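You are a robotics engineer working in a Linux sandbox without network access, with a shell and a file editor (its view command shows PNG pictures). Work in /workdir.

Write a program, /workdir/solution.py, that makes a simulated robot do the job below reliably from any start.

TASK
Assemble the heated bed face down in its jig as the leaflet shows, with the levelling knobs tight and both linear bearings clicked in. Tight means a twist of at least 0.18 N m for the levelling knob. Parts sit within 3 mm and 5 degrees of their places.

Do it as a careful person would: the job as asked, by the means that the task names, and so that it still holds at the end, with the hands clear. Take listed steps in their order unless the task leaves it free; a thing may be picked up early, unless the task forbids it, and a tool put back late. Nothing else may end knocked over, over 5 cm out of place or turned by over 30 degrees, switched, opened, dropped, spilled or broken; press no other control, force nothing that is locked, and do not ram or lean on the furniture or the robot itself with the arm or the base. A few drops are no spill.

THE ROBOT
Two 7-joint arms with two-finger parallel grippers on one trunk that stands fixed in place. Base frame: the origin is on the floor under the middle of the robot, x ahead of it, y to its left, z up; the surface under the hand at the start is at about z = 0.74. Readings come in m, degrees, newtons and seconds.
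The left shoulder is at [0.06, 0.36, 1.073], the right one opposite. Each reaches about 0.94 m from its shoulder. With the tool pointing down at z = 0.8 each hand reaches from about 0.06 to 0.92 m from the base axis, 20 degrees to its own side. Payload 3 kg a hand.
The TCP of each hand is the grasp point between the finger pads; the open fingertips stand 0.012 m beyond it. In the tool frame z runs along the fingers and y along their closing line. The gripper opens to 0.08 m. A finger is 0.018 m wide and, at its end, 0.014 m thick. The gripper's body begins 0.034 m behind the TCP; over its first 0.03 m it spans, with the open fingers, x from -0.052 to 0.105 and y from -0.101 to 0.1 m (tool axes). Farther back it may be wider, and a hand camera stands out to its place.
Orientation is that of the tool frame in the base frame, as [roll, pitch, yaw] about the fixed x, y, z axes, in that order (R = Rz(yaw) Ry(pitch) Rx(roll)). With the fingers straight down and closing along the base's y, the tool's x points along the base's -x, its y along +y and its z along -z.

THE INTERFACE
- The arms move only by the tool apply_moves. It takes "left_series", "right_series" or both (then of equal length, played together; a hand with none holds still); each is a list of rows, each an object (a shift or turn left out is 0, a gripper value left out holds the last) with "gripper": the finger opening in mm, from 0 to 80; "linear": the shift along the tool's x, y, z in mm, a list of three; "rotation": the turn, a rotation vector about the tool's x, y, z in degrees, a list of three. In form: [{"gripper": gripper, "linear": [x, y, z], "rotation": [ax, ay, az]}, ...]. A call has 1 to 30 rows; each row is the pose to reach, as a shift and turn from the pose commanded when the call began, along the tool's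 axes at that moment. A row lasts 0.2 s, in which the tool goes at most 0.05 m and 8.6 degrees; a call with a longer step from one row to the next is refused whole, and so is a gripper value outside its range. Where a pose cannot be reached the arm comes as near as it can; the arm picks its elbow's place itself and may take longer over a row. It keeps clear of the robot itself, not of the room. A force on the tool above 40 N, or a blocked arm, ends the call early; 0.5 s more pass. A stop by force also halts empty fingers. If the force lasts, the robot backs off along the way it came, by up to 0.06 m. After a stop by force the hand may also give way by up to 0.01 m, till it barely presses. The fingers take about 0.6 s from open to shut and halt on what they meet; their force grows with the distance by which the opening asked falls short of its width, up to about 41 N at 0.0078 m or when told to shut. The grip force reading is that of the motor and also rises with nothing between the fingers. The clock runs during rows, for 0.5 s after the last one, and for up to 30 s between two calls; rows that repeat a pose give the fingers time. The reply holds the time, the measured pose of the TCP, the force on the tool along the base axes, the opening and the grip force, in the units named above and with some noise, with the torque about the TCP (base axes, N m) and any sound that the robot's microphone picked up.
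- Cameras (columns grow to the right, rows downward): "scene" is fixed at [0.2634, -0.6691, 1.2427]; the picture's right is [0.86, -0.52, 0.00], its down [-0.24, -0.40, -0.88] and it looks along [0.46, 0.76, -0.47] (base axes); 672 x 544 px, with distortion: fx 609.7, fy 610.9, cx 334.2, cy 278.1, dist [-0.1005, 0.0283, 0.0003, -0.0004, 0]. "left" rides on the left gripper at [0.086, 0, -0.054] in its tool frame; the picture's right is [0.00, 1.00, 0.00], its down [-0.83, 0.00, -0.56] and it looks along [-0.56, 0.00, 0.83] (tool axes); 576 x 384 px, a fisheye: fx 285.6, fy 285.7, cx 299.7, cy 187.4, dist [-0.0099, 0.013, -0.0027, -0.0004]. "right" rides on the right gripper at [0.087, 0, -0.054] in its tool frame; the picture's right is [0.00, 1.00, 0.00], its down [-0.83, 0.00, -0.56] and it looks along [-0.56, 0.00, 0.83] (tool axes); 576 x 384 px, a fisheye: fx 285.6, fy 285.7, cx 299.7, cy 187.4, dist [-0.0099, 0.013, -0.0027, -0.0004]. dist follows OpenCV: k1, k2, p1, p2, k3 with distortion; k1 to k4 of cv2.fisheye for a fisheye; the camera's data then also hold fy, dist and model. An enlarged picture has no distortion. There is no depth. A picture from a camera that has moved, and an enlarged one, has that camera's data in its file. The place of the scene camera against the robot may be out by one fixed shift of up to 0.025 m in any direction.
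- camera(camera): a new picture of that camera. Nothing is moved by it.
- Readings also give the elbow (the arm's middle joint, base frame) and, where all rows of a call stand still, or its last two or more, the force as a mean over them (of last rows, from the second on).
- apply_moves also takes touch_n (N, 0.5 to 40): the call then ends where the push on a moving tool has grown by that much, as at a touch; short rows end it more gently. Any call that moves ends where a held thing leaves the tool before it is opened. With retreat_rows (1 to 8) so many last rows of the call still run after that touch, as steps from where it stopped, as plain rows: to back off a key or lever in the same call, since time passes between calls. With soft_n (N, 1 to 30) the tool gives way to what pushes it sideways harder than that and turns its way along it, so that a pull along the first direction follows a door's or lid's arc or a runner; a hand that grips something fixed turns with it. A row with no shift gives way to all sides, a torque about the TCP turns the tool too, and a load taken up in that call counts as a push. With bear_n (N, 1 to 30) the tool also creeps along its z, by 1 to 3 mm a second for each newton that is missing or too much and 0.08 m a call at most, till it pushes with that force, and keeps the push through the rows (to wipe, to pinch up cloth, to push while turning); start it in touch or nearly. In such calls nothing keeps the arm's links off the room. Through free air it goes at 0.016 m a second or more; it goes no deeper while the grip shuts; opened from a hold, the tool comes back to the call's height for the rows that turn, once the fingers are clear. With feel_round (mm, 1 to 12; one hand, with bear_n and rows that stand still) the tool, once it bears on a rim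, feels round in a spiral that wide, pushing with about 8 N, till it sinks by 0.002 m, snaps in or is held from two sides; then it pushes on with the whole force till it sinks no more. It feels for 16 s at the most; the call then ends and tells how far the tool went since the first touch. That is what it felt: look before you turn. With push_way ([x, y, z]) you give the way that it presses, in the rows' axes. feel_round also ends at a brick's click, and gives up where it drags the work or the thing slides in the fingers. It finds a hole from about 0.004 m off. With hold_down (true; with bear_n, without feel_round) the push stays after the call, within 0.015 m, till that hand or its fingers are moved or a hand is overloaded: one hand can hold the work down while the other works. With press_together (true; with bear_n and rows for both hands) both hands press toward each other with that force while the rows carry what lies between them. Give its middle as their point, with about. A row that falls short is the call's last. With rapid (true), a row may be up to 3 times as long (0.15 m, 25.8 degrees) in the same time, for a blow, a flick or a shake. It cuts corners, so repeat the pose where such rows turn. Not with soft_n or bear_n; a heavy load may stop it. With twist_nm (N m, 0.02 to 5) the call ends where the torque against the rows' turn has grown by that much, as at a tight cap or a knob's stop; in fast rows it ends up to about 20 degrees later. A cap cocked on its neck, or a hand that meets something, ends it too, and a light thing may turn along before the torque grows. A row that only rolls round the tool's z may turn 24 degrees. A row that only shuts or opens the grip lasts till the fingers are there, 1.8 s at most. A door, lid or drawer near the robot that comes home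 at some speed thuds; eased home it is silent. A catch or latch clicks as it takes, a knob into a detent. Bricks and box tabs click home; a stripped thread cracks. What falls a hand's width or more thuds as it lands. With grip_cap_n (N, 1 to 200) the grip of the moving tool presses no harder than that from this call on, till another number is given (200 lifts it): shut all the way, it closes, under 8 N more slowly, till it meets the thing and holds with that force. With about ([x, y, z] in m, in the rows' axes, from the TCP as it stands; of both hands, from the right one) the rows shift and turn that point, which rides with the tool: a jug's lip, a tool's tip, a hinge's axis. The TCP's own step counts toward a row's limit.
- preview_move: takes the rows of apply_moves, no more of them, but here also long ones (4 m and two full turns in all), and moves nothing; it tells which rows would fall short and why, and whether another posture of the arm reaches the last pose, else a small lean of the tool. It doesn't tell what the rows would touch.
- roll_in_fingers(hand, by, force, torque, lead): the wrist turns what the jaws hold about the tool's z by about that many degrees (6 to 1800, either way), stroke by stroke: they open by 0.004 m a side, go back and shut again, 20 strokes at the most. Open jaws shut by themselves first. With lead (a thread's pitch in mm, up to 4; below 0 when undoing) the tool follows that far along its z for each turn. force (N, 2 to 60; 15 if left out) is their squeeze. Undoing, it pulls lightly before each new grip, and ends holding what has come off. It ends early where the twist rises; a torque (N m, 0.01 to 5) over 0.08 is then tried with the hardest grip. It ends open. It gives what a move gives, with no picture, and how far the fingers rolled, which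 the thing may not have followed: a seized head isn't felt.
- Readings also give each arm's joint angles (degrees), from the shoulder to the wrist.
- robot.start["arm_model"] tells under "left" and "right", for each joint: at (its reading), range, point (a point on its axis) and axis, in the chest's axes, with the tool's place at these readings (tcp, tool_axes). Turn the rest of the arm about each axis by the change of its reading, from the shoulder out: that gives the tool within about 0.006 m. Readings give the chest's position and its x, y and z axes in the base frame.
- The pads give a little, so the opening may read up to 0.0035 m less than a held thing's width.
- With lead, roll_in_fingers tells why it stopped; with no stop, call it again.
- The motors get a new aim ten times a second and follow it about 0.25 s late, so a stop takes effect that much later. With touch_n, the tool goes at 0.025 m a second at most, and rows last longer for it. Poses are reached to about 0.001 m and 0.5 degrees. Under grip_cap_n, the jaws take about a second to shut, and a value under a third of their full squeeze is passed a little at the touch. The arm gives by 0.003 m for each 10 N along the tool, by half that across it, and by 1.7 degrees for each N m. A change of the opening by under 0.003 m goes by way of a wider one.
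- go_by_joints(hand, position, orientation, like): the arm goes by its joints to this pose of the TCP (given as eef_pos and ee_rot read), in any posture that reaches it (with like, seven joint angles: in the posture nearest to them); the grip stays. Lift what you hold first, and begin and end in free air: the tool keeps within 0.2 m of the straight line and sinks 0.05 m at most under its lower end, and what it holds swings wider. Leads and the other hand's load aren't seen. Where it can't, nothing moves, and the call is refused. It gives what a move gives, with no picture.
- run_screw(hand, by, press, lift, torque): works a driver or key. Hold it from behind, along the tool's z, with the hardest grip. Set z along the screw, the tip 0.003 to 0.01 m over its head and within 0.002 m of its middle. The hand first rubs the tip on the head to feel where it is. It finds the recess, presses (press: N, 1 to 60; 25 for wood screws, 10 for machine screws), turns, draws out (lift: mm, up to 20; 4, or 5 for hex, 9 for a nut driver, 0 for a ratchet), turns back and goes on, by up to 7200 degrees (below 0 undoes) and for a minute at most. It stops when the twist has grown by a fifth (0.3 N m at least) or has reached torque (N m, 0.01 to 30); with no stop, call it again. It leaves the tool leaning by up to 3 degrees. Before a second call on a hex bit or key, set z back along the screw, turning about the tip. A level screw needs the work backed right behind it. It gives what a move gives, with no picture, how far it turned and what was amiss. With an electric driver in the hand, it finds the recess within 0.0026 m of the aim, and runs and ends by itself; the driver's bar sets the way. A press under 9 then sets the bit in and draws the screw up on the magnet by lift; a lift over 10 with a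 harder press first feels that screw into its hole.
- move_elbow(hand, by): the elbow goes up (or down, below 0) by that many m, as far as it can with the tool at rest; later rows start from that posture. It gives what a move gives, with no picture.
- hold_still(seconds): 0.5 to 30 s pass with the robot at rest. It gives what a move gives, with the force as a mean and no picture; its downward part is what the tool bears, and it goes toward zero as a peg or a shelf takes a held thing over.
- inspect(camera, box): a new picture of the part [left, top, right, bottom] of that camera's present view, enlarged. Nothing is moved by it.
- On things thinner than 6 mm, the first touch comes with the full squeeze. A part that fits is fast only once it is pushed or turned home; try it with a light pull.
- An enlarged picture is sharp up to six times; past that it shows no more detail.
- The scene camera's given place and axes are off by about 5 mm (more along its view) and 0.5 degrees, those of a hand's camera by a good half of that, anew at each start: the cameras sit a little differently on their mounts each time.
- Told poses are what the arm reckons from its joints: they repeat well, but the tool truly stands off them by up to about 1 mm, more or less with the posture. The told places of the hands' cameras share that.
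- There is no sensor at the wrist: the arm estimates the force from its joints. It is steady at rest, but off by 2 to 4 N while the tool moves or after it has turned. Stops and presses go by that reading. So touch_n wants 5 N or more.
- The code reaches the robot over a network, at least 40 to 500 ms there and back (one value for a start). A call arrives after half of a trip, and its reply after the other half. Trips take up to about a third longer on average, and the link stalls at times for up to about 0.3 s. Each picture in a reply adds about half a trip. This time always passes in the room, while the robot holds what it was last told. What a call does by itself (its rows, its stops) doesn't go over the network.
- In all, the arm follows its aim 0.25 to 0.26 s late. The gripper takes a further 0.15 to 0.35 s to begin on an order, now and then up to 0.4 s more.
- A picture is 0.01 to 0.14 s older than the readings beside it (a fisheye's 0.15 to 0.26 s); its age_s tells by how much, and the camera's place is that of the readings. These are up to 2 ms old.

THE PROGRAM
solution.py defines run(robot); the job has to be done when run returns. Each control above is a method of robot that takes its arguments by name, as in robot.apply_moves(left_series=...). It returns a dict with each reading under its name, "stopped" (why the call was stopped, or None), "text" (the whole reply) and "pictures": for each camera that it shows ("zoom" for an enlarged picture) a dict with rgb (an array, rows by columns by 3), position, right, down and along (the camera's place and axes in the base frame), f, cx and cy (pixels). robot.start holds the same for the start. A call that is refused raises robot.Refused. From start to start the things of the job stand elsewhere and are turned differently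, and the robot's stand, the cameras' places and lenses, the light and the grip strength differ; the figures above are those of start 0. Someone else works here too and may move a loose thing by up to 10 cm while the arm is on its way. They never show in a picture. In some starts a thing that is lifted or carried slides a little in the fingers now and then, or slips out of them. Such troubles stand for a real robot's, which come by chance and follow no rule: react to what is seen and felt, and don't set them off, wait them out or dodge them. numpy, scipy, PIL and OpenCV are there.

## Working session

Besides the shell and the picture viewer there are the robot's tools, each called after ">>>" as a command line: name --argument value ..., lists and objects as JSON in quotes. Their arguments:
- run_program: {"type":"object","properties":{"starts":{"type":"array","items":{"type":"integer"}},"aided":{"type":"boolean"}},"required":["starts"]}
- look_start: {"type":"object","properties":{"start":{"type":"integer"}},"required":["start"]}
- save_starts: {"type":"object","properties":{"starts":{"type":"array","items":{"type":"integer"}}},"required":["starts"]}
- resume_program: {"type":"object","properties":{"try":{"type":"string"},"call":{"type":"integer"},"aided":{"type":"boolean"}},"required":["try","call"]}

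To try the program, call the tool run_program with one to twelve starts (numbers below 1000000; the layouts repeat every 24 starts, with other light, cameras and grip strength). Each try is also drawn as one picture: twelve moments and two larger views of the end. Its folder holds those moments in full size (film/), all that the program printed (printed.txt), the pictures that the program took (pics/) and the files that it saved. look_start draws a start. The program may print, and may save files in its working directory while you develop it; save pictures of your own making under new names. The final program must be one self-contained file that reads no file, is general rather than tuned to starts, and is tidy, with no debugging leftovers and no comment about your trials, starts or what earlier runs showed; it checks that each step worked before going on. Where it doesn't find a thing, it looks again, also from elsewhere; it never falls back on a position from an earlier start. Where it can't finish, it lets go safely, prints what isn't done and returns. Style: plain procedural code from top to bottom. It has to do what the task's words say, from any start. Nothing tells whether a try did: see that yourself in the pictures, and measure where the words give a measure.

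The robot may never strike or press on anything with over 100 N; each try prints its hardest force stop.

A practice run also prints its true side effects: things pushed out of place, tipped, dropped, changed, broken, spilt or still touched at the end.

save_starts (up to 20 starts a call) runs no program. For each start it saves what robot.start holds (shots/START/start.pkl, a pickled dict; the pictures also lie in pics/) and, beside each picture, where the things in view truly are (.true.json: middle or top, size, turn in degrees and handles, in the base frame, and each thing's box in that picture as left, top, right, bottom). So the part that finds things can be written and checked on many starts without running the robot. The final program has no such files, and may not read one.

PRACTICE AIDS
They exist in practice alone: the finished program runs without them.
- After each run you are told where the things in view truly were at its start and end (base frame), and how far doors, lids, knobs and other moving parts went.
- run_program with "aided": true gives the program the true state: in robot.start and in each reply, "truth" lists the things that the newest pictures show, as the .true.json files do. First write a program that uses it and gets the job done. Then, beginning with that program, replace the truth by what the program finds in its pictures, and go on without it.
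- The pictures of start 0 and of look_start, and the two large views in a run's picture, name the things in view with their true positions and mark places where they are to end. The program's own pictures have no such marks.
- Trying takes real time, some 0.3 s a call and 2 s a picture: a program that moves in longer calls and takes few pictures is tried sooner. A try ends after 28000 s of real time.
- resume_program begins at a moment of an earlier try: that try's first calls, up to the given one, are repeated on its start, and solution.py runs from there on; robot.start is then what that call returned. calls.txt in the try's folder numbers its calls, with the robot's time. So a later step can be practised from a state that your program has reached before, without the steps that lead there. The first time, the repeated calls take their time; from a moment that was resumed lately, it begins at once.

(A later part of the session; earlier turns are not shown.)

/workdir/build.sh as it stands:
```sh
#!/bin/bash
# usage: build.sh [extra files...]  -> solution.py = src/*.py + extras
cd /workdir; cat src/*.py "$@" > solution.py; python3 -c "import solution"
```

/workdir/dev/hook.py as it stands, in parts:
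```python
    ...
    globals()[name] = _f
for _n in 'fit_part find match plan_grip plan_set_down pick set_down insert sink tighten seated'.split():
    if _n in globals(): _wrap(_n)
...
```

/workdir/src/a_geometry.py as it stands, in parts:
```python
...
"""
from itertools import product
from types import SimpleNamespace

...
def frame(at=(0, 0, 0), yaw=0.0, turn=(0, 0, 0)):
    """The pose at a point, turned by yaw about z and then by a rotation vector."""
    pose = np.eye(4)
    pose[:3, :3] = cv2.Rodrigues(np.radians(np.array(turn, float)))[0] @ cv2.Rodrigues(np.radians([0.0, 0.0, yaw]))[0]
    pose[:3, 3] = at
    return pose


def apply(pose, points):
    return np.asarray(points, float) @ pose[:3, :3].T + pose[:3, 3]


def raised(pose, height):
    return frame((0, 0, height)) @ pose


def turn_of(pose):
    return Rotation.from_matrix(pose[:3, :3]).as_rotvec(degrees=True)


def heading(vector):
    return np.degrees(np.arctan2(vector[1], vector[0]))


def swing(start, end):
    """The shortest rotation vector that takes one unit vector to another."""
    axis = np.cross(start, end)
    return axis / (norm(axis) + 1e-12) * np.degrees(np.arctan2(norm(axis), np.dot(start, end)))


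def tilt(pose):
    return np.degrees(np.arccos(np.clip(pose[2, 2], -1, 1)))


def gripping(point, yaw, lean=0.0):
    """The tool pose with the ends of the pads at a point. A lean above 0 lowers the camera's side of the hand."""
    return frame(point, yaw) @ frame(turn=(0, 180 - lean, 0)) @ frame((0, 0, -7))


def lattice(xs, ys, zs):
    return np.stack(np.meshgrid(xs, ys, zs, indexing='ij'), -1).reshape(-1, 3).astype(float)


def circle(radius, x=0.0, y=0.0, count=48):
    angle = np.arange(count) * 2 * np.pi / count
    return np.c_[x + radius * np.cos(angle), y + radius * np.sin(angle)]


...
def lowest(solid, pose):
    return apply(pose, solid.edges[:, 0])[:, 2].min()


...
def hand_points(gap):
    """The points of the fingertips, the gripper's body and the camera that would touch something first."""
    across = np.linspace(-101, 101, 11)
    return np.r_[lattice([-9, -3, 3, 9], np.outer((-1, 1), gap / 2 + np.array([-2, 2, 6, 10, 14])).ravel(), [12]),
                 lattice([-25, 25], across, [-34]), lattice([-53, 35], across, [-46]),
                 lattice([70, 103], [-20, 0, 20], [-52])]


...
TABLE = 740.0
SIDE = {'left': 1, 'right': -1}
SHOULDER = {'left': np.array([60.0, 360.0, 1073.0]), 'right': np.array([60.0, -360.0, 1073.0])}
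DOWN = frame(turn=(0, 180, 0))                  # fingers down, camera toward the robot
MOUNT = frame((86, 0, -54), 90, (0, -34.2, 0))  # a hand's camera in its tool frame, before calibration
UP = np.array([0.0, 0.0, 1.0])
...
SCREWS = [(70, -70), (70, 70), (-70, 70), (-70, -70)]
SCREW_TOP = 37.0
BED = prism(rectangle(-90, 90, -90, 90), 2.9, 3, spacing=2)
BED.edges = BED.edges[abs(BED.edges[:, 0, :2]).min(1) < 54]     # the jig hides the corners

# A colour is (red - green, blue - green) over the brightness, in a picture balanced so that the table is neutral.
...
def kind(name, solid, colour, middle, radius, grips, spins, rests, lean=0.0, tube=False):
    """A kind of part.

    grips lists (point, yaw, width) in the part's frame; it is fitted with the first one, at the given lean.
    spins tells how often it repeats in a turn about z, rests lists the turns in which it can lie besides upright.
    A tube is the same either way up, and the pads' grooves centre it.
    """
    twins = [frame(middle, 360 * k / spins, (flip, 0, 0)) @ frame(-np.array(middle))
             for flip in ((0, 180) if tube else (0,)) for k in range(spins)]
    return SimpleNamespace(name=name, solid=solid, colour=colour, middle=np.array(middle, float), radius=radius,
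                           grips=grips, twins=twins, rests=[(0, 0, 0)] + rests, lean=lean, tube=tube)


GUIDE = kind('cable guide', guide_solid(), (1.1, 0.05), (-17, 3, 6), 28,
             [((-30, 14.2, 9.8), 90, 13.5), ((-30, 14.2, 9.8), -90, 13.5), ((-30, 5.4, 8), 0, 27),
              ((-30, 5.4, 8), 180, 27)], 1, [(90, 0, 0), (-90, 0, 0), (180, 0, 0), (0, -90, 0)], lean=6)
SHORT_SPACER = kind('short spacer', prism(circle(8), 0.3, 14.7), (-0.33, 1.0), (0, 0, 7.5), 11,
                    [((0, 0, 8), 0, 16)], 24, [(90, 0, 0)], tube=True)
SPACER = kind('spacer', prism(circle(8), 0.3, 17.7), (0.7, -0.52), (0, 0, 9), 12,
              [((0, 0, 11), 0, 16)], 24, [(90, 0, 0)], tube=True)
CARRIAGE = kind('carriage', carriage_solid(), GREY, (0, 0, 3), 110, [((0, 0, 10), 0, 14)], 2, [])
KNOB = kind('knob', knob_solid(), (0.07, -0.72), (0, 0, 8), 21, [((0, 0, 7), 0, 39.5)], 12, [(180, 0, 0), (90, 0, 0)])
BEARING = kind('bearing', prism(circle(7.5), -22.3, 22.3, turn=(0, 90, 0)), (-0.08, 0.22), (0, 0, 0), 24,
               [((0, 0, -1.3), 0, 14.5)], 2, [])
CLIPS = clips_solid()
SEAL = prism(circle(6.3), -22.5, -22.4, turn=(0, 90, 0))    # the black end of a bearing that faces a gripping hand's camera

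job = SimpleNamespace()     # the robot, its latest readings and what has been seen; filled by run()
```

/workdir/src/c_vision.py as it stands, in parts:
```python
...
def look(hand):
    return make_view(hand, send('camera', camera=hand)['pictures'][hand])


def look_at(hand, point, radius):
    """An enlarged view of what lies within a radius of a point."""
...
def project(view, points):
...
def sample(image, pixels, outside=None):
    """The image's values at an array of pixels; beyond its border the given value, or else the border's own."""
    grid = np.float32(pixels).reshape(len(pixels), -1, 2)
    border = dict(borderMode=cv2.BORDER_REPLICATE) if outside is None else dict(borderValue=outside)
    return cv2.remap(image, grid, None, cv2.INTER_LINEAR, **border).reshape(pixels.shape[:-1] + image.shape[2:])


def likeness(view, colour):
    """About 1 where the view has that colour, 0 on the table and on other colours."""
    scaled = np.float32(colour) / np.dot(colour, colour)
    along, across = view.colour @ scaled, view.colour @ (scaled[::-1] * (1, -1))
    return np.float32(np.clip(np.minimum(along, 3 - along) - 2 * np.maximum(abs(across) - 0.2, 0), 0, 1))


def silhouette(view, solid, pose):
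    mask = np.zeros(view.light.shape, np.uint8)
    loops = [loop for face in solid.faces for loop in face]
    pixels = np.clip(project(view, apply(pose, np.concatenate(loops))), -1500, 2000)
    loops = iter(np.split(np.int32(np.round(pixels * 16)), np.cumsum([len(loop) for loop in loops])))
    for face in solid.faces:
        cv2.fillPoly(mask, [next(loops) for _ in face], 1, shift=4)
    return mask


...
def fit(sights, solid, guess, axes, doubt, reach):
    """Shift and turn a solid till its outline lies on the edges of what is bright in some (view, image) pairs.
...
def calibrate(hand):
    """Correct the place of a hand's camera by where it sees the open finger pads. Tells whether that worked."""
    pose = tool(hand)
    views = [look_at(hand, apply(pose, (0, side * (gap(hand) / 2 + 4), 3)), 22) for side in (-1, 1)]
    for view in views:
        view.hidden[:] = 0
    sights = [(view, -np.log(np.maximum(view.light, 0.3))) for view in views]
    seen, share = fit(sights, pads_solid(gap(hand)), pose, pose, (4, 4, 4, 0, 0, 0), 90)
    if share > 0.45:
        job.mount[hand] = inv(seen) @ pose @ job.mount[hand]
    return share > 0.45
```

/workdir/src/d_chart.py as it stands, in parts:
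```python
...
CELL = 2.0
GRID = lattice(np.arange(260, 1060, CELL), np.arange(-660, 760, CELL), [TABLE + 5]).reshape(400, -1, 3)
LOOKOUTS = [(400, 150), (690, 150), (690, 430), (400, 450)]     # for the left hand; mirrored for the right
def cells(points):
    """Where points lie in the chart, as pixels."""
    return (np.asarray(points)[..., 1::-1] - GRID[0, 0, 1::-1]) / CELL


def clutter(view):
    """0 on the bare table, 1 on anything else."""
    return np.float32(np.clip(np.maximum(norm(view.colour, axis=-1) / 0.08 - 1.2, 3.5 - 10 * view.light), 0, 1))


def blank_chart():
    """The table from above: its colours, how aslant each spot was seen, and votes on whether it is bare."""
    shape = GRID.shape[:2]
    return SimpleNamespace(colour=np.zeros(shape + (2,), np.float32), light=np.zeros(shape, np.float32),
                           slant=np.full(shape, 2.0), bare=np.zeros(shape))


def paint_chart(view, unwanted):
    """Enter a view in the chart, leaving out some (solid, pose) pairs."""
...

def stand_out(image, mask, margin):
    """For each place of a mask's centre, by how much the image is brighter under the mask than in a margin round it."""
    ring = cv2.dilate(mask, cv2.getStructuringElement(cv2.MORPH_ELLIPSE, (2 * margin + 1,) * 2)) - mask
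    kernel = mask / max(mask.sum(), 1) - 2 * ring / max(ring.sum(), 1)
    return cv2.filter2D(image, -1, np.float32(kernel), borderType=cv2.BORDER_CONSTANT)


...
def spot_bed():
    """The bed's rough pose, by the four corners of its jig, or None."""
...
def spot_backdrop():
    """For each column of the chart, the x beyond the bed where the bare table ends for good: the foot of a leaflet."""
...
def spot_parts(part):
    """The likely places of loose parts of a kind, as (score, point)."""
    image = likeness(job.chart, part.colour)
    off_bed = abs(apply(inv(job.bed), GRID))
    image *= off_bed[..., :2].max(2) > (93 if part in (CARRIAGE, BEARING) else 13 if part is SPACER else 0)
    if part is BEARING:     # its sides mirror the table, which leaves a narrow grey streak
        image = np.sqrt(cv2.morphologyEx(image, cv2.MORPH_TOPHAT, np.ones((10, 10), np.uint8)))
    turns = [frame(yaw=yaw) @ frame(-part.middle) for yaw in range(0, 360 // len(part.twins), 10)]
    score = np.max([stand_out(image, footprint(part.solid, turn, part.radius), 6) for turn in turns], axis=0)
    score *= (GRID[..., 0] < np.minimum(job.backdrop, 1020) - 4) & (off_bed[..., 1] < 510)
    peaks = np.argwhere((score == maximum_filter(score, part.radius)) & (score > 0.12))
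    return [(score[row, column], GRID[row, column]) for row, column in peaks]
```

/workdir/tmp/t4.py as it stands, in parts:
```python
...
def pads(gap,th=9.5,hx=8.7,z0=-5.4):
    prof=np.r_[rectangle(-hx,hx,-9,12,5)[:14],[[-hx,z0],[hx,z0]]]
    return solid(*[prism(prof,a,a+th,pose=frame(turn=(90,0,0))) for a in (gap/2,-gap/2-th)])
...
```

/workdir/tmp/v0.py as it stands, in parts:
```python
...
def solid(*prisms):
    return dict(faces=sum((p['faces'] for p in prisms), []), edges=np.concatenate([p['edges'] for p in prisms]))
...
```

```bash
cd /workdir && sed -i 's/np.ones((10, 10), np.uint8)/np.ones((11, 11), np.uint8)/' src/d_chart.py && cat > src/b_motion.py <<'E'


# ---------------------------------------------------------------- moving

def send(control, **arguments):
    """Call one of the robot's controls and keep the readings and the sounds of its reply."""
    reply = getattr(job.robot, control)(**arguments)
    job.readings.update(reply)
    job.heard += str(reply.get('heard', ''))
    return reply


def tool(hand):
    pose = frame(np.array(job.readings[hand + '_eef_pos']) * 1000)
    pose[:3, :3] = Rotation.from_euler('xyz', job.readings[hand + '_ee_rot'], degrees=True).as_matrix()
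    return pose


def gap(hand):
    return job.readings[hand + '_finger_gap'] * 1000


def holding(hand):
    return gap(hand) > 2 and job.readings[hand + '_finger_force'] > 8


def lean_and_twist(hand, pose):
    """A tool pose's lean from the vertical (a rotation vector) and about the angle that it asks of the last joint."""
    lean = swing(-UP, pose[:3, 2])
    yaw = heading(-(frame(turn=-lean) @ pose)[:3, 0])
    return lean, (SIDE[hand] * (yaw - heading(pose[:3, 3] - SHOULDER[hand])) + 230) % 360 - 230


def strain(hand, pose):
    """How far the last joint is from the middle of its range, in right angles."""
    return abs(lean_and_twist(hand, pose)[1] + 50) / 90


def stretch(hand, pose):
    """The distance from the shoulder to the wrist's centre that a tool pose needs; 719 mm with a straight arm."""
    shoulder = apply(inv(pose), SHOULDER[hand])
    return np.hypot(norm(shoulder[:2]) - 88, shoulder[2] + 207)


def reachable(hand, pose):
    out = (pose[:3, 3] - SHOULDER[hand])[:2]
    pointing_out = np.degrees(np.arcsin(pose[:2, 2] @ out / norm(out)))     # the sixth joint limits this
    return 240 < stretch(hand, pose) < 717 and strain(hand, pose) < 1.45 and pointing_out < (norm(out) - 310) / 6


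def leeway(pose, points):
    """How far some points of the tool frame keep from the leaflets, which lean back from their feet."""
    x, y, z = apply(pose, points).T
    return (np.interp(y, GRID[0, :, 1], job.backdrop) + 0.55 * (z - TABLE) - x).min()


def path(hand, start, goal, step):
    """Tool poses along a straight line, gentle at both ends, turning the way that the last joint allows."""
    (lean0, twist0), (lean1, twist1) = lean_and_twist(hand, start), lean_and_twist(hand, goal)
    yaw0 = heading(start[:3, 3] - SHOULDER[hand]) + SIDE[hand] * twist0
    yaw1 = heading(goal[:3, 3] - SHOULDER[hand]) + SIDE[hand] * twist1
    shift = goal[:3, 3] - start[:3, 3]
    count = int(max(norm(shift) / step, np.hypot(yaw1 - yaw0, norm(lean1 - lean0)) / 7) + 0.9)
    shares = np.append(np.arange(0.5, count) / count, 1) if count else []
    return [frame(start[:3, 3] + s * shift, yaw0 + s * (yaw1 - yaw0), lean0 + s * (lean1 - lean0)) @ DOWN
            for s in shares]


def play(hand, steps, **options):
    """Go through tool poses and finger openings. Tells whether nothing stopped the hand.

    The rows of a call count from the pose that was last commanded, so that is kept as the hand's aim.
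    """
    for first in range(0, len(steps), 30):
        start, rows = job.aim[hand], []
        for step in steps[first:first + 30]:
            if np.ndim(step):
                job.aim[hand] = step
            local = inv(start) @ job.aim[hand]
            rows.append(dict(linear=local[:3, 3].round(4).tolist(), rotation=turn_of(local).round(4).tolist()))
            if not np.ndim(step):
                rows[-1]['gripper'] = float(np.clip(step, 0, 80))
        reply = send('apply_moves', **{hand + '_series': rows}, **options)
        astray = inv(job.aim[hand]) @ tool(hand)
        if reply['stopped'] or 'out of reach' in reply['text'] or norm(astray[:3, 3]) > 15 or norm(turn_of(astray)) > 4:
            job.aim[hand] = tool(hand)
            return False
    return True


def fly(hand, *goals, step=40.0):
    """Go through free air from pose to pose. There the tool follows its aim, so the reading corrects the aim."""
    poses = [pose for start, goal in zip((tool(hand),) + goals, goals) for pose in path(hand, start, goal, step)]
    poses.append(goals[-1])
    if not all(play(hand, poses[first:first + 24]) for first in range(0, len(poses), 24)):
        return False
    off = inv(goals[-1]) @ tool(hand)
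    share = 1.0 if norm(off[:3, 3]) > 1.5 or norm(turn_of(off)) > 1 else 0.35
    job.aim[hand] = goals[-1] @ frame(share * off[:3, 3], turn=share * turn_of(off))
    return True


def creep(hand, goal, touch=10):
    """Go slowly to a tool pose. Tells whether the hand got there without touching anything."""
    return play(hand, path(hand, tool(hand), goal, 4.5) + [goal], touch_n=touch)


def cruising(pose):
    return raised(pose, max(0, CRUISE - pose[2, 3]))


def cross(hand, goal, load=None):
    """Go to a tool pose above all that lies on the table, drawing back from the leaflets where they are in the way."""
    points = hand_points(80) if load is None else np.r_[hand_points(80), load]
    start, end = cruising(tool(hand)), cruising(goal)
    for back in (0, 50, 100, 160):
        way = [start, frame((-back, 0, 0)) @ start, frame((-back, 0, 0)) @ end, end]
        poses = [pose for a, b in zip(way, way[1:]) for pose in path(hand, a, b, 20)]
        if all(leeway(pose, points) > 8 and stretch(hand, pose) < 718 for pose in poses):
            break
    return fly(hand, *way, goal)


def park(hand):
    place = frame((380, 520 * SIDE[hand], 1000)) @ DOWN
    if norm((tool(hand) - place)[:3, 3]) > 20:
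        cross(hand, place)


def travel(hand, goal, load=None):
    """Get the other hand out of the way and go to a tool pose, with a load given as points in the tool frame."""
    park(OTHER[hand])
    return cross(hand, goal, load)


def let_go(hand, height=55):
    """Take the push off, open a little, rise and open fully."""
    play(hand, [tool(hand), gap(hand) + 4.5])
    fly(hand, raised(job.aim[hand], height), step=14)
    play(hand, [80])
E
python3 - <<'E'
s=open('src/a_geometry.py').read()
s=s.replace("SIDE = {'left': 1, 'right': -1}\n","CRUISE = TABLE + 72                             # a height of the TCP at which a held part clears the assembly\nSIDE = {'left': 1, 'right': -1}\nOTHER = {'left': 'right', 'right': 'left'}\n")
s=s.replace("grips=grips, twins=twins, rests=[(0, 0, 0)] + rests, lean=lean, tube=tube)","grips=grips, hold=gripping(*grips[0][:2], lean), twins=twins, rests=[(0, 0, 0)] + rests,\n                           tube=tube)")
open('src/a_geometry.py','w').write(s)
s=open('src/d_chart.py').read()
s=s.replace('''def stand_out(''','''def wipe_chart(view, part, pose):
    """Take a part off the chart, as a view has entered it."""
    mask = sample(silhouette(view, part.solid, pose), project(view, GRID), 0)
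    mask = cv2.dilate(mask, cv2.getStructuringElement(cv2.MORPH_ELLIPSE, (5, 5))) > 0
    job.chart.colour[mask], job.chart.light[mask] = 0, 1


def survey():
    """Chart the whole table, each time from other places, and calibrate a camera that still needs it."""
    job.chart, job.surveys = blank_chart(), job.surveys + 1
    shift = frame([(-30, -40, -40), (0, 0, 0), (30, 50, -20)][job.surveys % 3])
    for hand in ('right', 'left'):
        for x, y in LOOKOUTS[::-SIDE[hand]]:
            travel(hand, shift @ frame((x, y * SIDE[hand], 1000)) @ DOWN)
            if job.mount[hand] is MOUNT:
                calibrate(hand)
            paint_chart(look(hand), job.fitted)


def glance(hand, spot, height):
    """Look at a spot from as nearly above as the hand gets, and enter that view in the chart."""
    out = (spot - SHOULDER[hand]) * (1, 1, 0)
    for back in range(0, 400, 15):
        pose = frame((*(spot - back * out / norm(out))[:2], TABLE + height), heading(out)) @ DOWN
        if stretch(hand, pose) < 700 and leeway(pose, hand_points(80)) > 15:
            break
    travel(hand, pose)
    view = look(hand)
    paint_chart(view, job.fitted)
    return view


def stand_out(''')
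s=s.replace("cv2.filter2D(image, -1, np.float32(kernel), borderType=cv2.BORDER_CONSTANT)","cv2.filter2D(image, -1, np.float32(kernel), borderType=cv2.BORDER_REPLICATE)")
open('src/d_chart.py','w').write(s)
s=open('src/c_vision.py').read()
s=s.replace('''open finger pads. Tells whether that worked."""''','''open finger pads."""''').replace("    return share > 0.45\n","").replace("    return share > 0.45","")
s=s.replace('''def silhouette(''','''def darkness(view):
    return np.float32(np.clip(-np.log(view.light + 0.1) / 1.5, 0, 1))


def silhouette(''')
open('src/c_vision.py','w').write(s.rstrip()+'\n')
E
cat > src/e_locate.py <<'E'


# ---------------------------------------------------------------- locating things closely

def slide(view, image, solid, pose, limit):
    """Slide a solid on its level, within a limit, to where it best covers what is bright in an enlarged view.

    Gives a score and the pose.
    """
    image = cv2.resize(image, None, fx=0.25, fy=0.25, interpolation=cv2.INTER_AREA)
    lens = dict(f=view.lens['f'] / 4, cx=(view.lens['cx'] - 1.5) / 4, cy=(view.lens['cy'] - 1.5) / 4)
    small = SimpleNamespace(eye=view.eye, lens=lens, light=image)
    scores = stand_out(image, silhouette(small, solid, pose), 6)
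    middle = apply(pose, solid.edges[:, 0].mean(0))
    shifts = lattice(*[np.linspace(-limit, limit, 61)] * 2, [0])
    scores = sample(scores, project(small, middle + shifts) - project(small, middle) + np.array(image.shape[::-1]) // 2)
    return scores.max(), frame(shifts[scores.argmax()]) @ pose


def floor_at(spot):
    """The height of the table, the bed or the fitted carriage, whichever is on top at a spot."""
    x, y, _ = abs(apply(inv(job.bed), spot))
    if any(solid is CARRIAGE.solid for solid, _ in job.fitted) and max(x, y) < 80 and (x < 50 or y > 60):
        return TABLE + 24
    return TABLE + 3 * (max(x, y) < 90)


def match(view, part, spot):
    """The best of the ways in which a part may lie near a spot: its score and rough pose."""
    image, rated = likeness(view, part.colour), []
    for rest, yaw in product(part.rests, range(0, 360, 10)):
        pose = frame(spot, yaw) @ frame(turn=rest) @ frame(-part.middle)
        rated.append(slide(view, image, part.solid, raised(pose, floor_at(spot) - lowest(part.solid, pose)), 24))
    return max(rated, key=itemgetter(0))


def refine(views, part, guess, axes, doubt, reach):
    """Fit a part to some views; a bearing, whose sides mirror what is round it, by its black end."""
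    if part is BEARING:
        return fit([(view, darkness(view)) for view in views], SEAL, guess, axes, doubt, reach)
    return fit([(view, likeness(view, part.colour)) for view in views], part.solid, guess, axes, doubt, reach)


def measure_loose(view, part, guess):
    """The pose of a loose part near a guess, or None. It lies flat, unless its outline shows otherwise."""
    if part is BEARING:
        guess = slide(view, darkness(view), SEAL, guess, 9)[1]
    axes = frame(apply(guess, SEAL.edges[:, 0].mean(0) if part is BEARING else part.middle))
    pose, share = refine([view], part, guess, axes, (3, 3, 0.4, 0, 0, 8 * (not part.tube or tilt(guess) > 45)), 40)
    if share < 0.85:
        askew, better = refine([view], part, pose, axes, (4, 4, 5, 12, 12, 8), 40)
        pose, share = (askew, better) if better > share + 0.12 else (pose, share)
    return pose if share > 0.6 else None


def locate(hand, part, spot):
    """The pose of a loose part near a spot that a hand's camera has in view, or None."""
    view = look_at(hand, spot, part.radius + 28)
    score, rough = match(view, part, spot)
    if score < 0.15:
        return None
    return rough if part is BEARING else measure_loose(view, part, rough)


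def measure_held(hand, part, held):
    """The pose of a held part in the tool frame, from a guess of it, or None."""
    pose = tool(hand) @ held
    spots = [((x, y, 3), 28) for x, y in SCREWS] if part is CARRIAGE else [(part.middle, part.radius + 12)]
    views = [look_at(hand, apply(pose, point), radius) for point, radius in spots]
    axes = tool(hand) @ frame((0, 0, 7))
    for doubt, reach in (((0.4 if part.tube else 2, 1, 2, 1, 3, 1), 40), ((5, 1.5, 5, 3, 15, 3), 90)):
        seen, share = refine(views, part, pose, axes, doubt, reach)
        if share > 0.75:
            return inv(tool(hand)) @ seen
    return None


def measure_bed(hand):
    """Locate the bed anew by its four edges, since it has some play in its jig."""
    for yaw, height in ((-90, 150), (0, 170), (-45, 190)):
        travel(hand, job.bed @ frame((0, 0, height), yaw * SIDE[hand]) @ DOWN)
        views = [look_at(hand, apply(job.bed, (x, y, 3)), 45) for x, y in circle(88, count=4)]
        pose, share = fit([(view, -view.light) for view in views], BED, job.bed, job.bed, (5, 5, 2, 0, 0, 2), 40)
        if share > 0.5 and abs(pose[2, 3] - TABLE) < 2:
            job.bed = pose
            return
    raise Unfinished('the bed is not seen lying in its jig')


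def seated(hand, part, seat):
    """Whether a hand's camera sees a part in its seat."""
    view = look_at(hand, apply(seat, part.middle), min(part.radius + 12, 62))
    doubt = (1, 1, 3, 2, 2, 10 if part is KNOB else 2)
    if part is CARRIAGE:
        pose, share = fit([(view, darkness(view))], CLIPS, seat, seat, doubt, 16)
    else:
        pose, share = refine([view], part, seat, seat, doubt, 24)
    off = inv(seat) @ pose
    askew = tilt(off) if len(part.twins) > 2 else norm(turn_of(off))
    return share > 0.5 and norm(off[:3, 3]) < 2.2 and askew < 4
E
cat > src/f_take.py <<'E'


# ---------------------------------------------------------------- taking a part

LEANS = (0, 15, 32, -20, -35, -48)      # at the extremes the camera or the gripper's body is as low as the fingertips


def obstacles():
    """A chart of what the hand should not come down on; the bed's screws and what is on them count most."""
    image = clutter(job.chart)
    for x, y in SCREWS:
        image[norm(GRID - apply(job.bed, (x, y, 5)), axis=2) < 16] = 5
    return cv2.GaussianBlur(image, (0, 0), 1.0)


def crowding(image, pose, opening):
    points = apply(pose, hand_points(opening))
    return sample(image, cells(points), 1)[points[:, 2] < TABLE + 42].sum()


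def righting(held):
    """The lean of the tool that brings a held part nearest to upright, and the tilt that is then left."""
    lean = np.clip(heading((-held[2, 2], -held[0, 2])), min(LEANS), max(LEANS))
    return lean, tilt(gripping((0, 0, 0), 0, lean) @ held)


def plan_grip(hand, fitter, part, pose):
    """The best grip of a hand on a part as it lies, or None.

    It is ready if the part can be fitted with it; otherwise it serves to bring the part nearer or to right it.
    """
    image, floor, options = obstacles(), lowest(part.solid, pose), []
    for twin, (point, yaw, width), lean in product(part.twins, part.grips, LEANS):
        lying = pose @ twin
        across, contact = (lying @ gripping(point, yaw))[:3, 1], apply(lying, point)
        ready = hand == fitter and (point, yaw, width) == part.grips[0] and lean == 0 and tilt(lying) < 8
        grip = lying @ part.hold if ready else gripping(contact, heading(across) - 90, lean)
        points = hand_points(width + 10)
        grip = raised(grip, max(0, max(floor + 1, contact[2] - 6.5) - apply(grip, points)[:, 2].min()))
        if abs(across[2]) < 0.5 and reachable(hand, grip) and leeway(grip, points) > 3:
            x, y, z = apply(inv(grip) @ lying, part.solid.edges[:, 0]).T
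            under_fingers = np.any((abs(x) < 9) & (z < 11) & (abs(abs(y) - width / 2 - 11) < 7))
            cost = (crowding(image, grip, width + 10) + 10 * under_fingers + 3 * (not ready) + 3 * abs(across[2])
                    + righting(inv(grip) @ lying)[1] / 6 + abs(lean) / 25 + strain(hand, grip) ** 2 / 2
                    + max(0, 15 - leeway(grip, points)) / 8 + max(0, stretch(hand, grip) - 705) / 10)
            options.append((cost, SimpleNamespace(pose=grip, held=inv(grip) @ lying, width=width, ready=ready)))
    return min(options, key=itemgetter(0))[1] if options else None


def pick(hand, part, grip):
    """Look at a part once more from above a planned grip, take it and lift it. Tells whether it is held."""
    if not travel(hand, raised(grip.pose, max(58, 1.35 * part.radius))):
        return False
    pose = grip.pose @ grip.held
    pose = measure_loose(look_at(hand, apply(pose, part.middle), part.radius + 14), part, pose)
    if pose is None:
        return False
    goal = pose @ inv(grip.held)
    play(hand, [grip.width + 10])
    if fly(hand, raised(goal, 22)):
        creep(hand, goal)
    if norm((tool(hand) - goal)[:3, 3]) < 2.5:
        play(hand, [0])
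        if abs(gap(hand) - grip.width) < 3.5 and fly(hand, cruising(raised(goal, 20)), step=20) and holding(hand):
            return True
    let_go(hand)
    return False


def plan_set_down(hand, fitter, part, held):
    """A tool pose that sets a held part down on a free spot, as upright as can be and handy for the fitter."""
    image, lean, options = obstacles(), righting(held)[0], []
    room = cv2.distanceTransform(np.uint8(image < 0.3), cv2.DIST_L2, 5) * CELL
    spots = lattice(range(400, 640, 20), range(-400, 401, 20), [TABLE + 10])
    spots = spots[[all(handy(h, spot, 700) for h in (hand, fitter)) for spot in spots]]
    cramp = np.maximum(0, part.radius + 60 - sample(room, cells(spots))) / 6
    cramp += norm(spots - tool(hand)[:3, 3], axis=1) / 300
    for k, yaw in product(np.argsort(cramp)[:15], range(0, 360, 15)):
        pose = gripping(spots[k], yaw, lean)
        pose = raised(pose, TABLE - min(lowest(part.solid, pose @ held), apply(pose, hand_points(0))[:, 2].min() - 1))
        if reachable(hand, pose):
            awkward = min(strain(fitter, pose @ held @ twin @ part.hold) for twin in part.twins[:12])
            options.append((cramp[k] + crowding(image, pose, gap(hand) + 10) + strain(hand, pose) / 2
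                            + 2 * awkward ** 2, pose))
    if not options:
        raise Unfinished(f'there is no free spot for the {part.name}')
    return min(options, key=itemgetter(0))[1]


def set_down(hand, fitter, part, held):
    """Set a held part down on a free spot, which is looked at from above first."""
    seen = measure_held(hand, part, held)
    held = held if seen is None else seen
    load = apply(held, part.solid.edges[::20, 0])
    for _ in range(3):
        goal = plan_set_down(hand, fitter, part, held)
        if not travel(hand, cruising(goal), load):
            break
        paint_chart(look(hand), job.fitted + [(part.solid, tool(hand) @ held)])
        if sample(obstacles(), cells(apply(goal, load)), 1).max() < 0.5:
            break
    put_down(hand)


def put_down(hand):
    """Lower what a hand may hold till it rests, and let go."""
    if holding(hand):
        creep(hand, raised(job.aim[hand], TABLE - tool(hand)[2, 3]), 7)
    let_go(hand)


def handy(hand, spot, distance):
    return norm((spot - SHOULDER[hand])[:2]) < distance and spot[1] * SIDE[hand] > -190


def best_spot(part, fitter, misses):
    """The chart's most promising place for a part, given the places where taking one has failed, or None."""
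    rated = [(min(score, 0.4) - 0.18 * sum(norm(spot - miss) < 20 for miss in misses), spot)
             for score, spot in spot_parts(part)]
    rated = [(score - norm(spot - SHOULDER[fitter]) / 5000, spot) for score, spot in rated if score > 0.1]
    return max(rated, key=itemgetter(0))[1] if rated else None


def take(fitter, part):
    """Get a part of a kind into the fitter's hand, in the grip for fitting it. Gives its pose in the tool frame."""
    misses, height = [], 85 + 0.9 * part.radius
    for _ in range(20):
        spot = best_spot(part, fitter, misses)
        if spot is None:
            survey()
            misses = []
            continue
        nearer = min(SIDE, key=lambda h: norm(spot - SHOULDER[h]))
        hand = fitter if handy(fitter, spot, 780) else nearer
        view = glance(hand, spot, height)
        pose = locate(hand, part, spot)
        misses.append(spot)
        if pose is None:
            continue
        wipe_chart(view, part, pose)
        grip = plan_grip(hand, fitter, part, pose)
        if grip and pick(hand, part, grip):
            if grip.ready:
                return grip.held
            set_down(hand, fitter, part, grip.held)
            misses.pop()
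        glance(hand, tool(hand)[:3, 3] if grip else spot, height)
    raise Unfinished(f'no {part.name} could be found and taken')
E
cat > src/g_fit.py <<'E'


# ---------------------------------------------------------------- fitting a part

def plan_seat(part, place):
    """The hand that fits a part at a place on the bed, and that place turned as suits the hand."""
    options = []
    for hand, twin in product(SIDE, part.twins):
        pose = job.bed @ place @ twin @ part.hold
        room = leeway(pose, hand_points(50))
        if tilt(twin) < 1 and reachable(hand, pose) and room > 0:
            cost = (3 * (hand == 'right') + strain(hand, pose) + max(0, 25 - room) / 8
                    + max(0, stretch(hand, pose) - 711))
            options.append((cost, hand, place @ twin))
    if not options:
        raise Unfinished(f'no hand reaches the place of the {part.name}')
    return min(options, key=itemgetter(0))[1:]


def height_over(hand, pose):
    return tool(hand)[2, 3] - pose[2, 3]


def stir(hand, end, radius):
    """Circle over a tool pose with a light push, so that a part which rests on a rim finds its way in."""
    pressed = raised(end, height_over(hand, end) - 4)
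    play(hand, [pressed] + [frame((x, y, 0)) @ pressed for x, y in circle(radius, count=10)] + [pressed])


def sink(hand, end, stages):
    """Lower a held part to a tool pose by stages, each a little past a height at which it may catch."""
    for height in stages:
        for radius in (1.5, 2.2, 3.0, None):
            creep(hand, raised(end, height))
            if height_over(hand, end) < max(height, 0) + 1.5:
                break
            if radius is None or not holding(hand):
                return False
            stir(hand, end, radius)
        end = frame((*(tool(hand) - end)[:2, 3], 0)) @ end
    return holding(hand)


def click_in(hand, end):
    """Press a held bearing into its clips till it is heard to snap in."""
    job.heard = ''
    for depth, radius in ((2.5, 0), (5, 1.2), (5, 2.0), (9, 0)):
        creep(hand, raised(end, -depth), 8 + depth)
        if radius and holding(hand) and not clicked():
            stir(hand, end, radius)
        if clicked() or not holding(hand):
            break
    return clicked()


def clicked():
    """Whether a bearing was heard to snap in, and not to pop out again."""
    return max(job.heard.rfind('snap'), job.heard.rfind('click')) > job.heard.rfind('pop')


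def insert(hand, part, held, seat):
    """Carry a held part over its seat, measure it in the fingers and lower it. Tells whether it went in."""
    entry = 10 if part is BEARING else job.bed[2, 3] + SCREW_TOP - seat[2, 3]
    for _ in range(3):
        if not travel(hand, cruising(raised(seat @ inv(held), entry + 12)), apply(held, part.solid.edges[::20, 0])):
            return False
        held = measure_held(hand, part, held)
        if held is None or norm(turn_of(held @ part.hold)) > 10 or norm((held @ part.hold)[:3, 3]) > 7:
            return False
        end = seat @ inv(held)
        if not fly(hand, raised(end, entry + 4), step=10):
            return False
        if part is BEARING:
            went_in = click_in(hand, end)
        elif part is KNOB:
            went_in = sink(hand, raised(end, THREAD), [3.5, -2.5])
        elif part is SHORT_SPACER:  # the fingers stay above the cable channel; it slides down the rest by itself
            went_in = sink(hand, end, [entry - 5, 10])
        else:
            went_in = sink(hand, end, [entry - 5.5, -2.5])
        if went_in or not holding(hand):
            return went_in
    return False


def tighten(hand, seat):
    """Run a held knob down its screw stroke by stroke. Tells whether it was turned with the twist that is tight."""
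    def free(angle):
        pose = seat @ KNOB.hold @ frame(yaw=angle)
        return strain(hand, pose) < 1.2 and leeway(pose, hand_points(50)) > 3

    def rolled(start, end, rate, height, drop):
        shares = np.linspace(0, 1, int(np.ceil(abs(end - start) / rate)) + 1)[1:]
        return [raised(axis, height - s * drop) @ frame(yaw=start + s * (end - start)) for s in shares]

    first = -30 * len(list(takewhile(free, range(-30, -151, -30))))
    last = 30 * len(list(takewhile(free, range(30, first + 181, 30))))
    axis = seat @ KNOB.hold
    axis[:2, 3] = tool(hand)[:2, 3]
    angle, height, job.heard = 0.0, THREAD, ''
    play(hand, [tool(hand), 49, *path(hand, tool(hand), raised(axis, height), 5), 0])
    for _ in range(3000 // max(last - first, 30) + 5):
        drop = (last - angle) / 360 * PITCH
        ran = angle >= last or play(hand, rolled(angle, last, 15, height - 1, drop), twist_nm=0.3)
        reached = angle + (heading((inv(axis) @ tool(hand))[:3, 0]) - angle + 90) % 360 - 90
        height, angle = max(0, height - (reached - angle) / 360 * PITCH), last if ran else reached
        if not ran:
            back = 30 * (angle > last - 20 and angle >= first + 20)
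            play(hand, [49, *rolled(angle, angle - back, 20, height, 0), 0] * (back > 0)
                 + rolled(angle - back, angle - back + 20, 5, height, 0))
            angle += 20 - back
            twist = job.readings[hand + '_ft_torque'][2]
            play(hand, [49])
            if twist - job.readings[hand + '_ft_torque'][2] > TIGHT:
                return 'crack' not in job.heard
        back = 30 * ((angle - first + 5) // 30)
        play(hand, [49, *rolled(angle, angle - back, 22.5, height, 0), raised(axis, height) @ frame(yaw=angle - back), 0])
        angle -= back
        if not holding(hand):
            break
    return False


def fit_part(part, place):
    """Fit one part at a place on the bed and check it."""
    hand, place = plan_seat(part, place)
    for attempt in range(6):
        measure_bed(hand)
        seat = job.bed @ place
        if attempt and part not in (KNOB, BEARING) and seated(hand, part, seat):
            break
        held = take(hand, part)
        if insert(hand, part, held, seat):
            tight = part is not KNOB or tighten(hand, seat)
            let_go(hand)
            if tight and (clicked() if part is BEARING else seated(hand, part, seat)):
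                break
        elif holding(hand):
            fly(hand, cruising(raised(tool(hand), 10)), step=10)
            set_down(hand, hand, part, held)
        else:
            let_go(hand, 20)
        glance(hand, tool(hand)[:3, 3], 130)
    else:
        raise Unfinished(f'the {part.name} would not go in')
    job.fitted.append((part.solid, seat))


# ---------------------------------------------------------------- the job

def find_bed():
    for _ in range(3):
        survey()
        job.bed = spot_bed()
        if job.bed is not None:
            job.backdrop = spot_backdrop()
            return
    raise Unfinished('the jig is not found')


def run(robot):
    job.robot, job.readings, job.heard = robot, dict(robot.start), ''
    job.aim = {hand: tool(hand) for hand in SIDE}
    job.lens = {hand: robot.start['pictures'][hand] for hand in SIDE}
    job.wood = {hand: np.float32(np.median(job.lens[hand]['rgb'][20:200, 100:480], axis=(0, 1))) for hand in SIDE}
    job.mount = {hand: MOUNT for hand in SIDE}
    job.backdrop, job.fitted, job.surveys = GRID[-1, :, 0], [], 0

    steps = [(GUIDE, frame((*SCREWS[0], 3), -90)), (SHORT_SPACER, frame((*SCREWS[0], 6)))]
    steps += [(SPACER, frame((x, y, 3))) for x, y in SCREWS[1:]]
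    steps += [(CARRIAGE, frame((0, 0, 21), -90))]
    steps += [(KNOB, frame((x, y, 24))) for x, y in SCREWS]
    steps += [(BEARING, frame((x, 0, 34.5), -90)) for x in (36, -36)]
    try:
        find_bed()
        for part, place in steps:
            fit_part(part, place)
        print('The heated bed is assembled.')
    except (Unfinished, robot.Refused) as reason:
        print(f'Stopped: {reason}. Not done:', ', '.join(part.name for part, _ in steps[len(job.fitted):]))
        for hand in SIDE:
            job.aim[hand] = tool(hand)
            put_down(hand)
    for hand in SIDE:
        park(hand)
E
python3 - <<'E'
s=open('/workdir/src/a_geometry.py').read()
s=s.replace("SCREW_TOP = 37.0\n","SCREW_TOP = 37.0\nPITCH, THREAD = 0.8, 4.9    # the screws' pitch, and the height over its seat at which a knob meets the thread\nTIGHT = 0.26                # N m; the twist that is asked for, and a margin for the error of the reading\n")
s=s.replace("filled by run()\n","filled by run()\n\n\nclass Unfinished(Exception):\n    \"\"\"The job cannot go on; the message tells why.\"\"\"\n")
s=s.replace("from itertools import product\n","from itertools import product, takewhile\nfrom operator import itemgetter\n")
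open('/workdir/src/a_geometry.py','w').write(s)
s=open('/workdir/dev/hook.py').read()
s=s.replace("'fit_part find match plan_grip","'fit_part plan_seat best_spot click_in match plan_grip")
open('/workdir/dev/hook.py','w').write(s)
E
./build.sh dev/hook.py && python3 -m pyflakes solution.py 2>&1 | head; python3 tmp/s1.py | grep bearing
```

```text
python3.13: No module named pyflakes
    bearing 2 0.54 0.49 | false 0.53@[-100  138] 0.53@[  8 204] 0.53@[-176  258] 11
    bearing 2 0.65 0.34 | false 0.50@[-416  404] 0.49@[-16 308] 0.49@[-14 308] 22
    bearing 2 0.73 0.33 | false 0.51@[-418  230] 0.49@[-418   62] 0.48@[-50 204] 19
    bearing 2 0.39 0.33 | false 0.39@[-206  306] 0.38@[-70 298] 17
    bearing 2 0.48 0.33 | false 0.44@[-28 364] 0.41@[-54 178] 0.35@[-134  270] 18
    bearing 2 0.74 0.57 | false 0.52@[-418  422] 0.47@[-418 -482] 19
```

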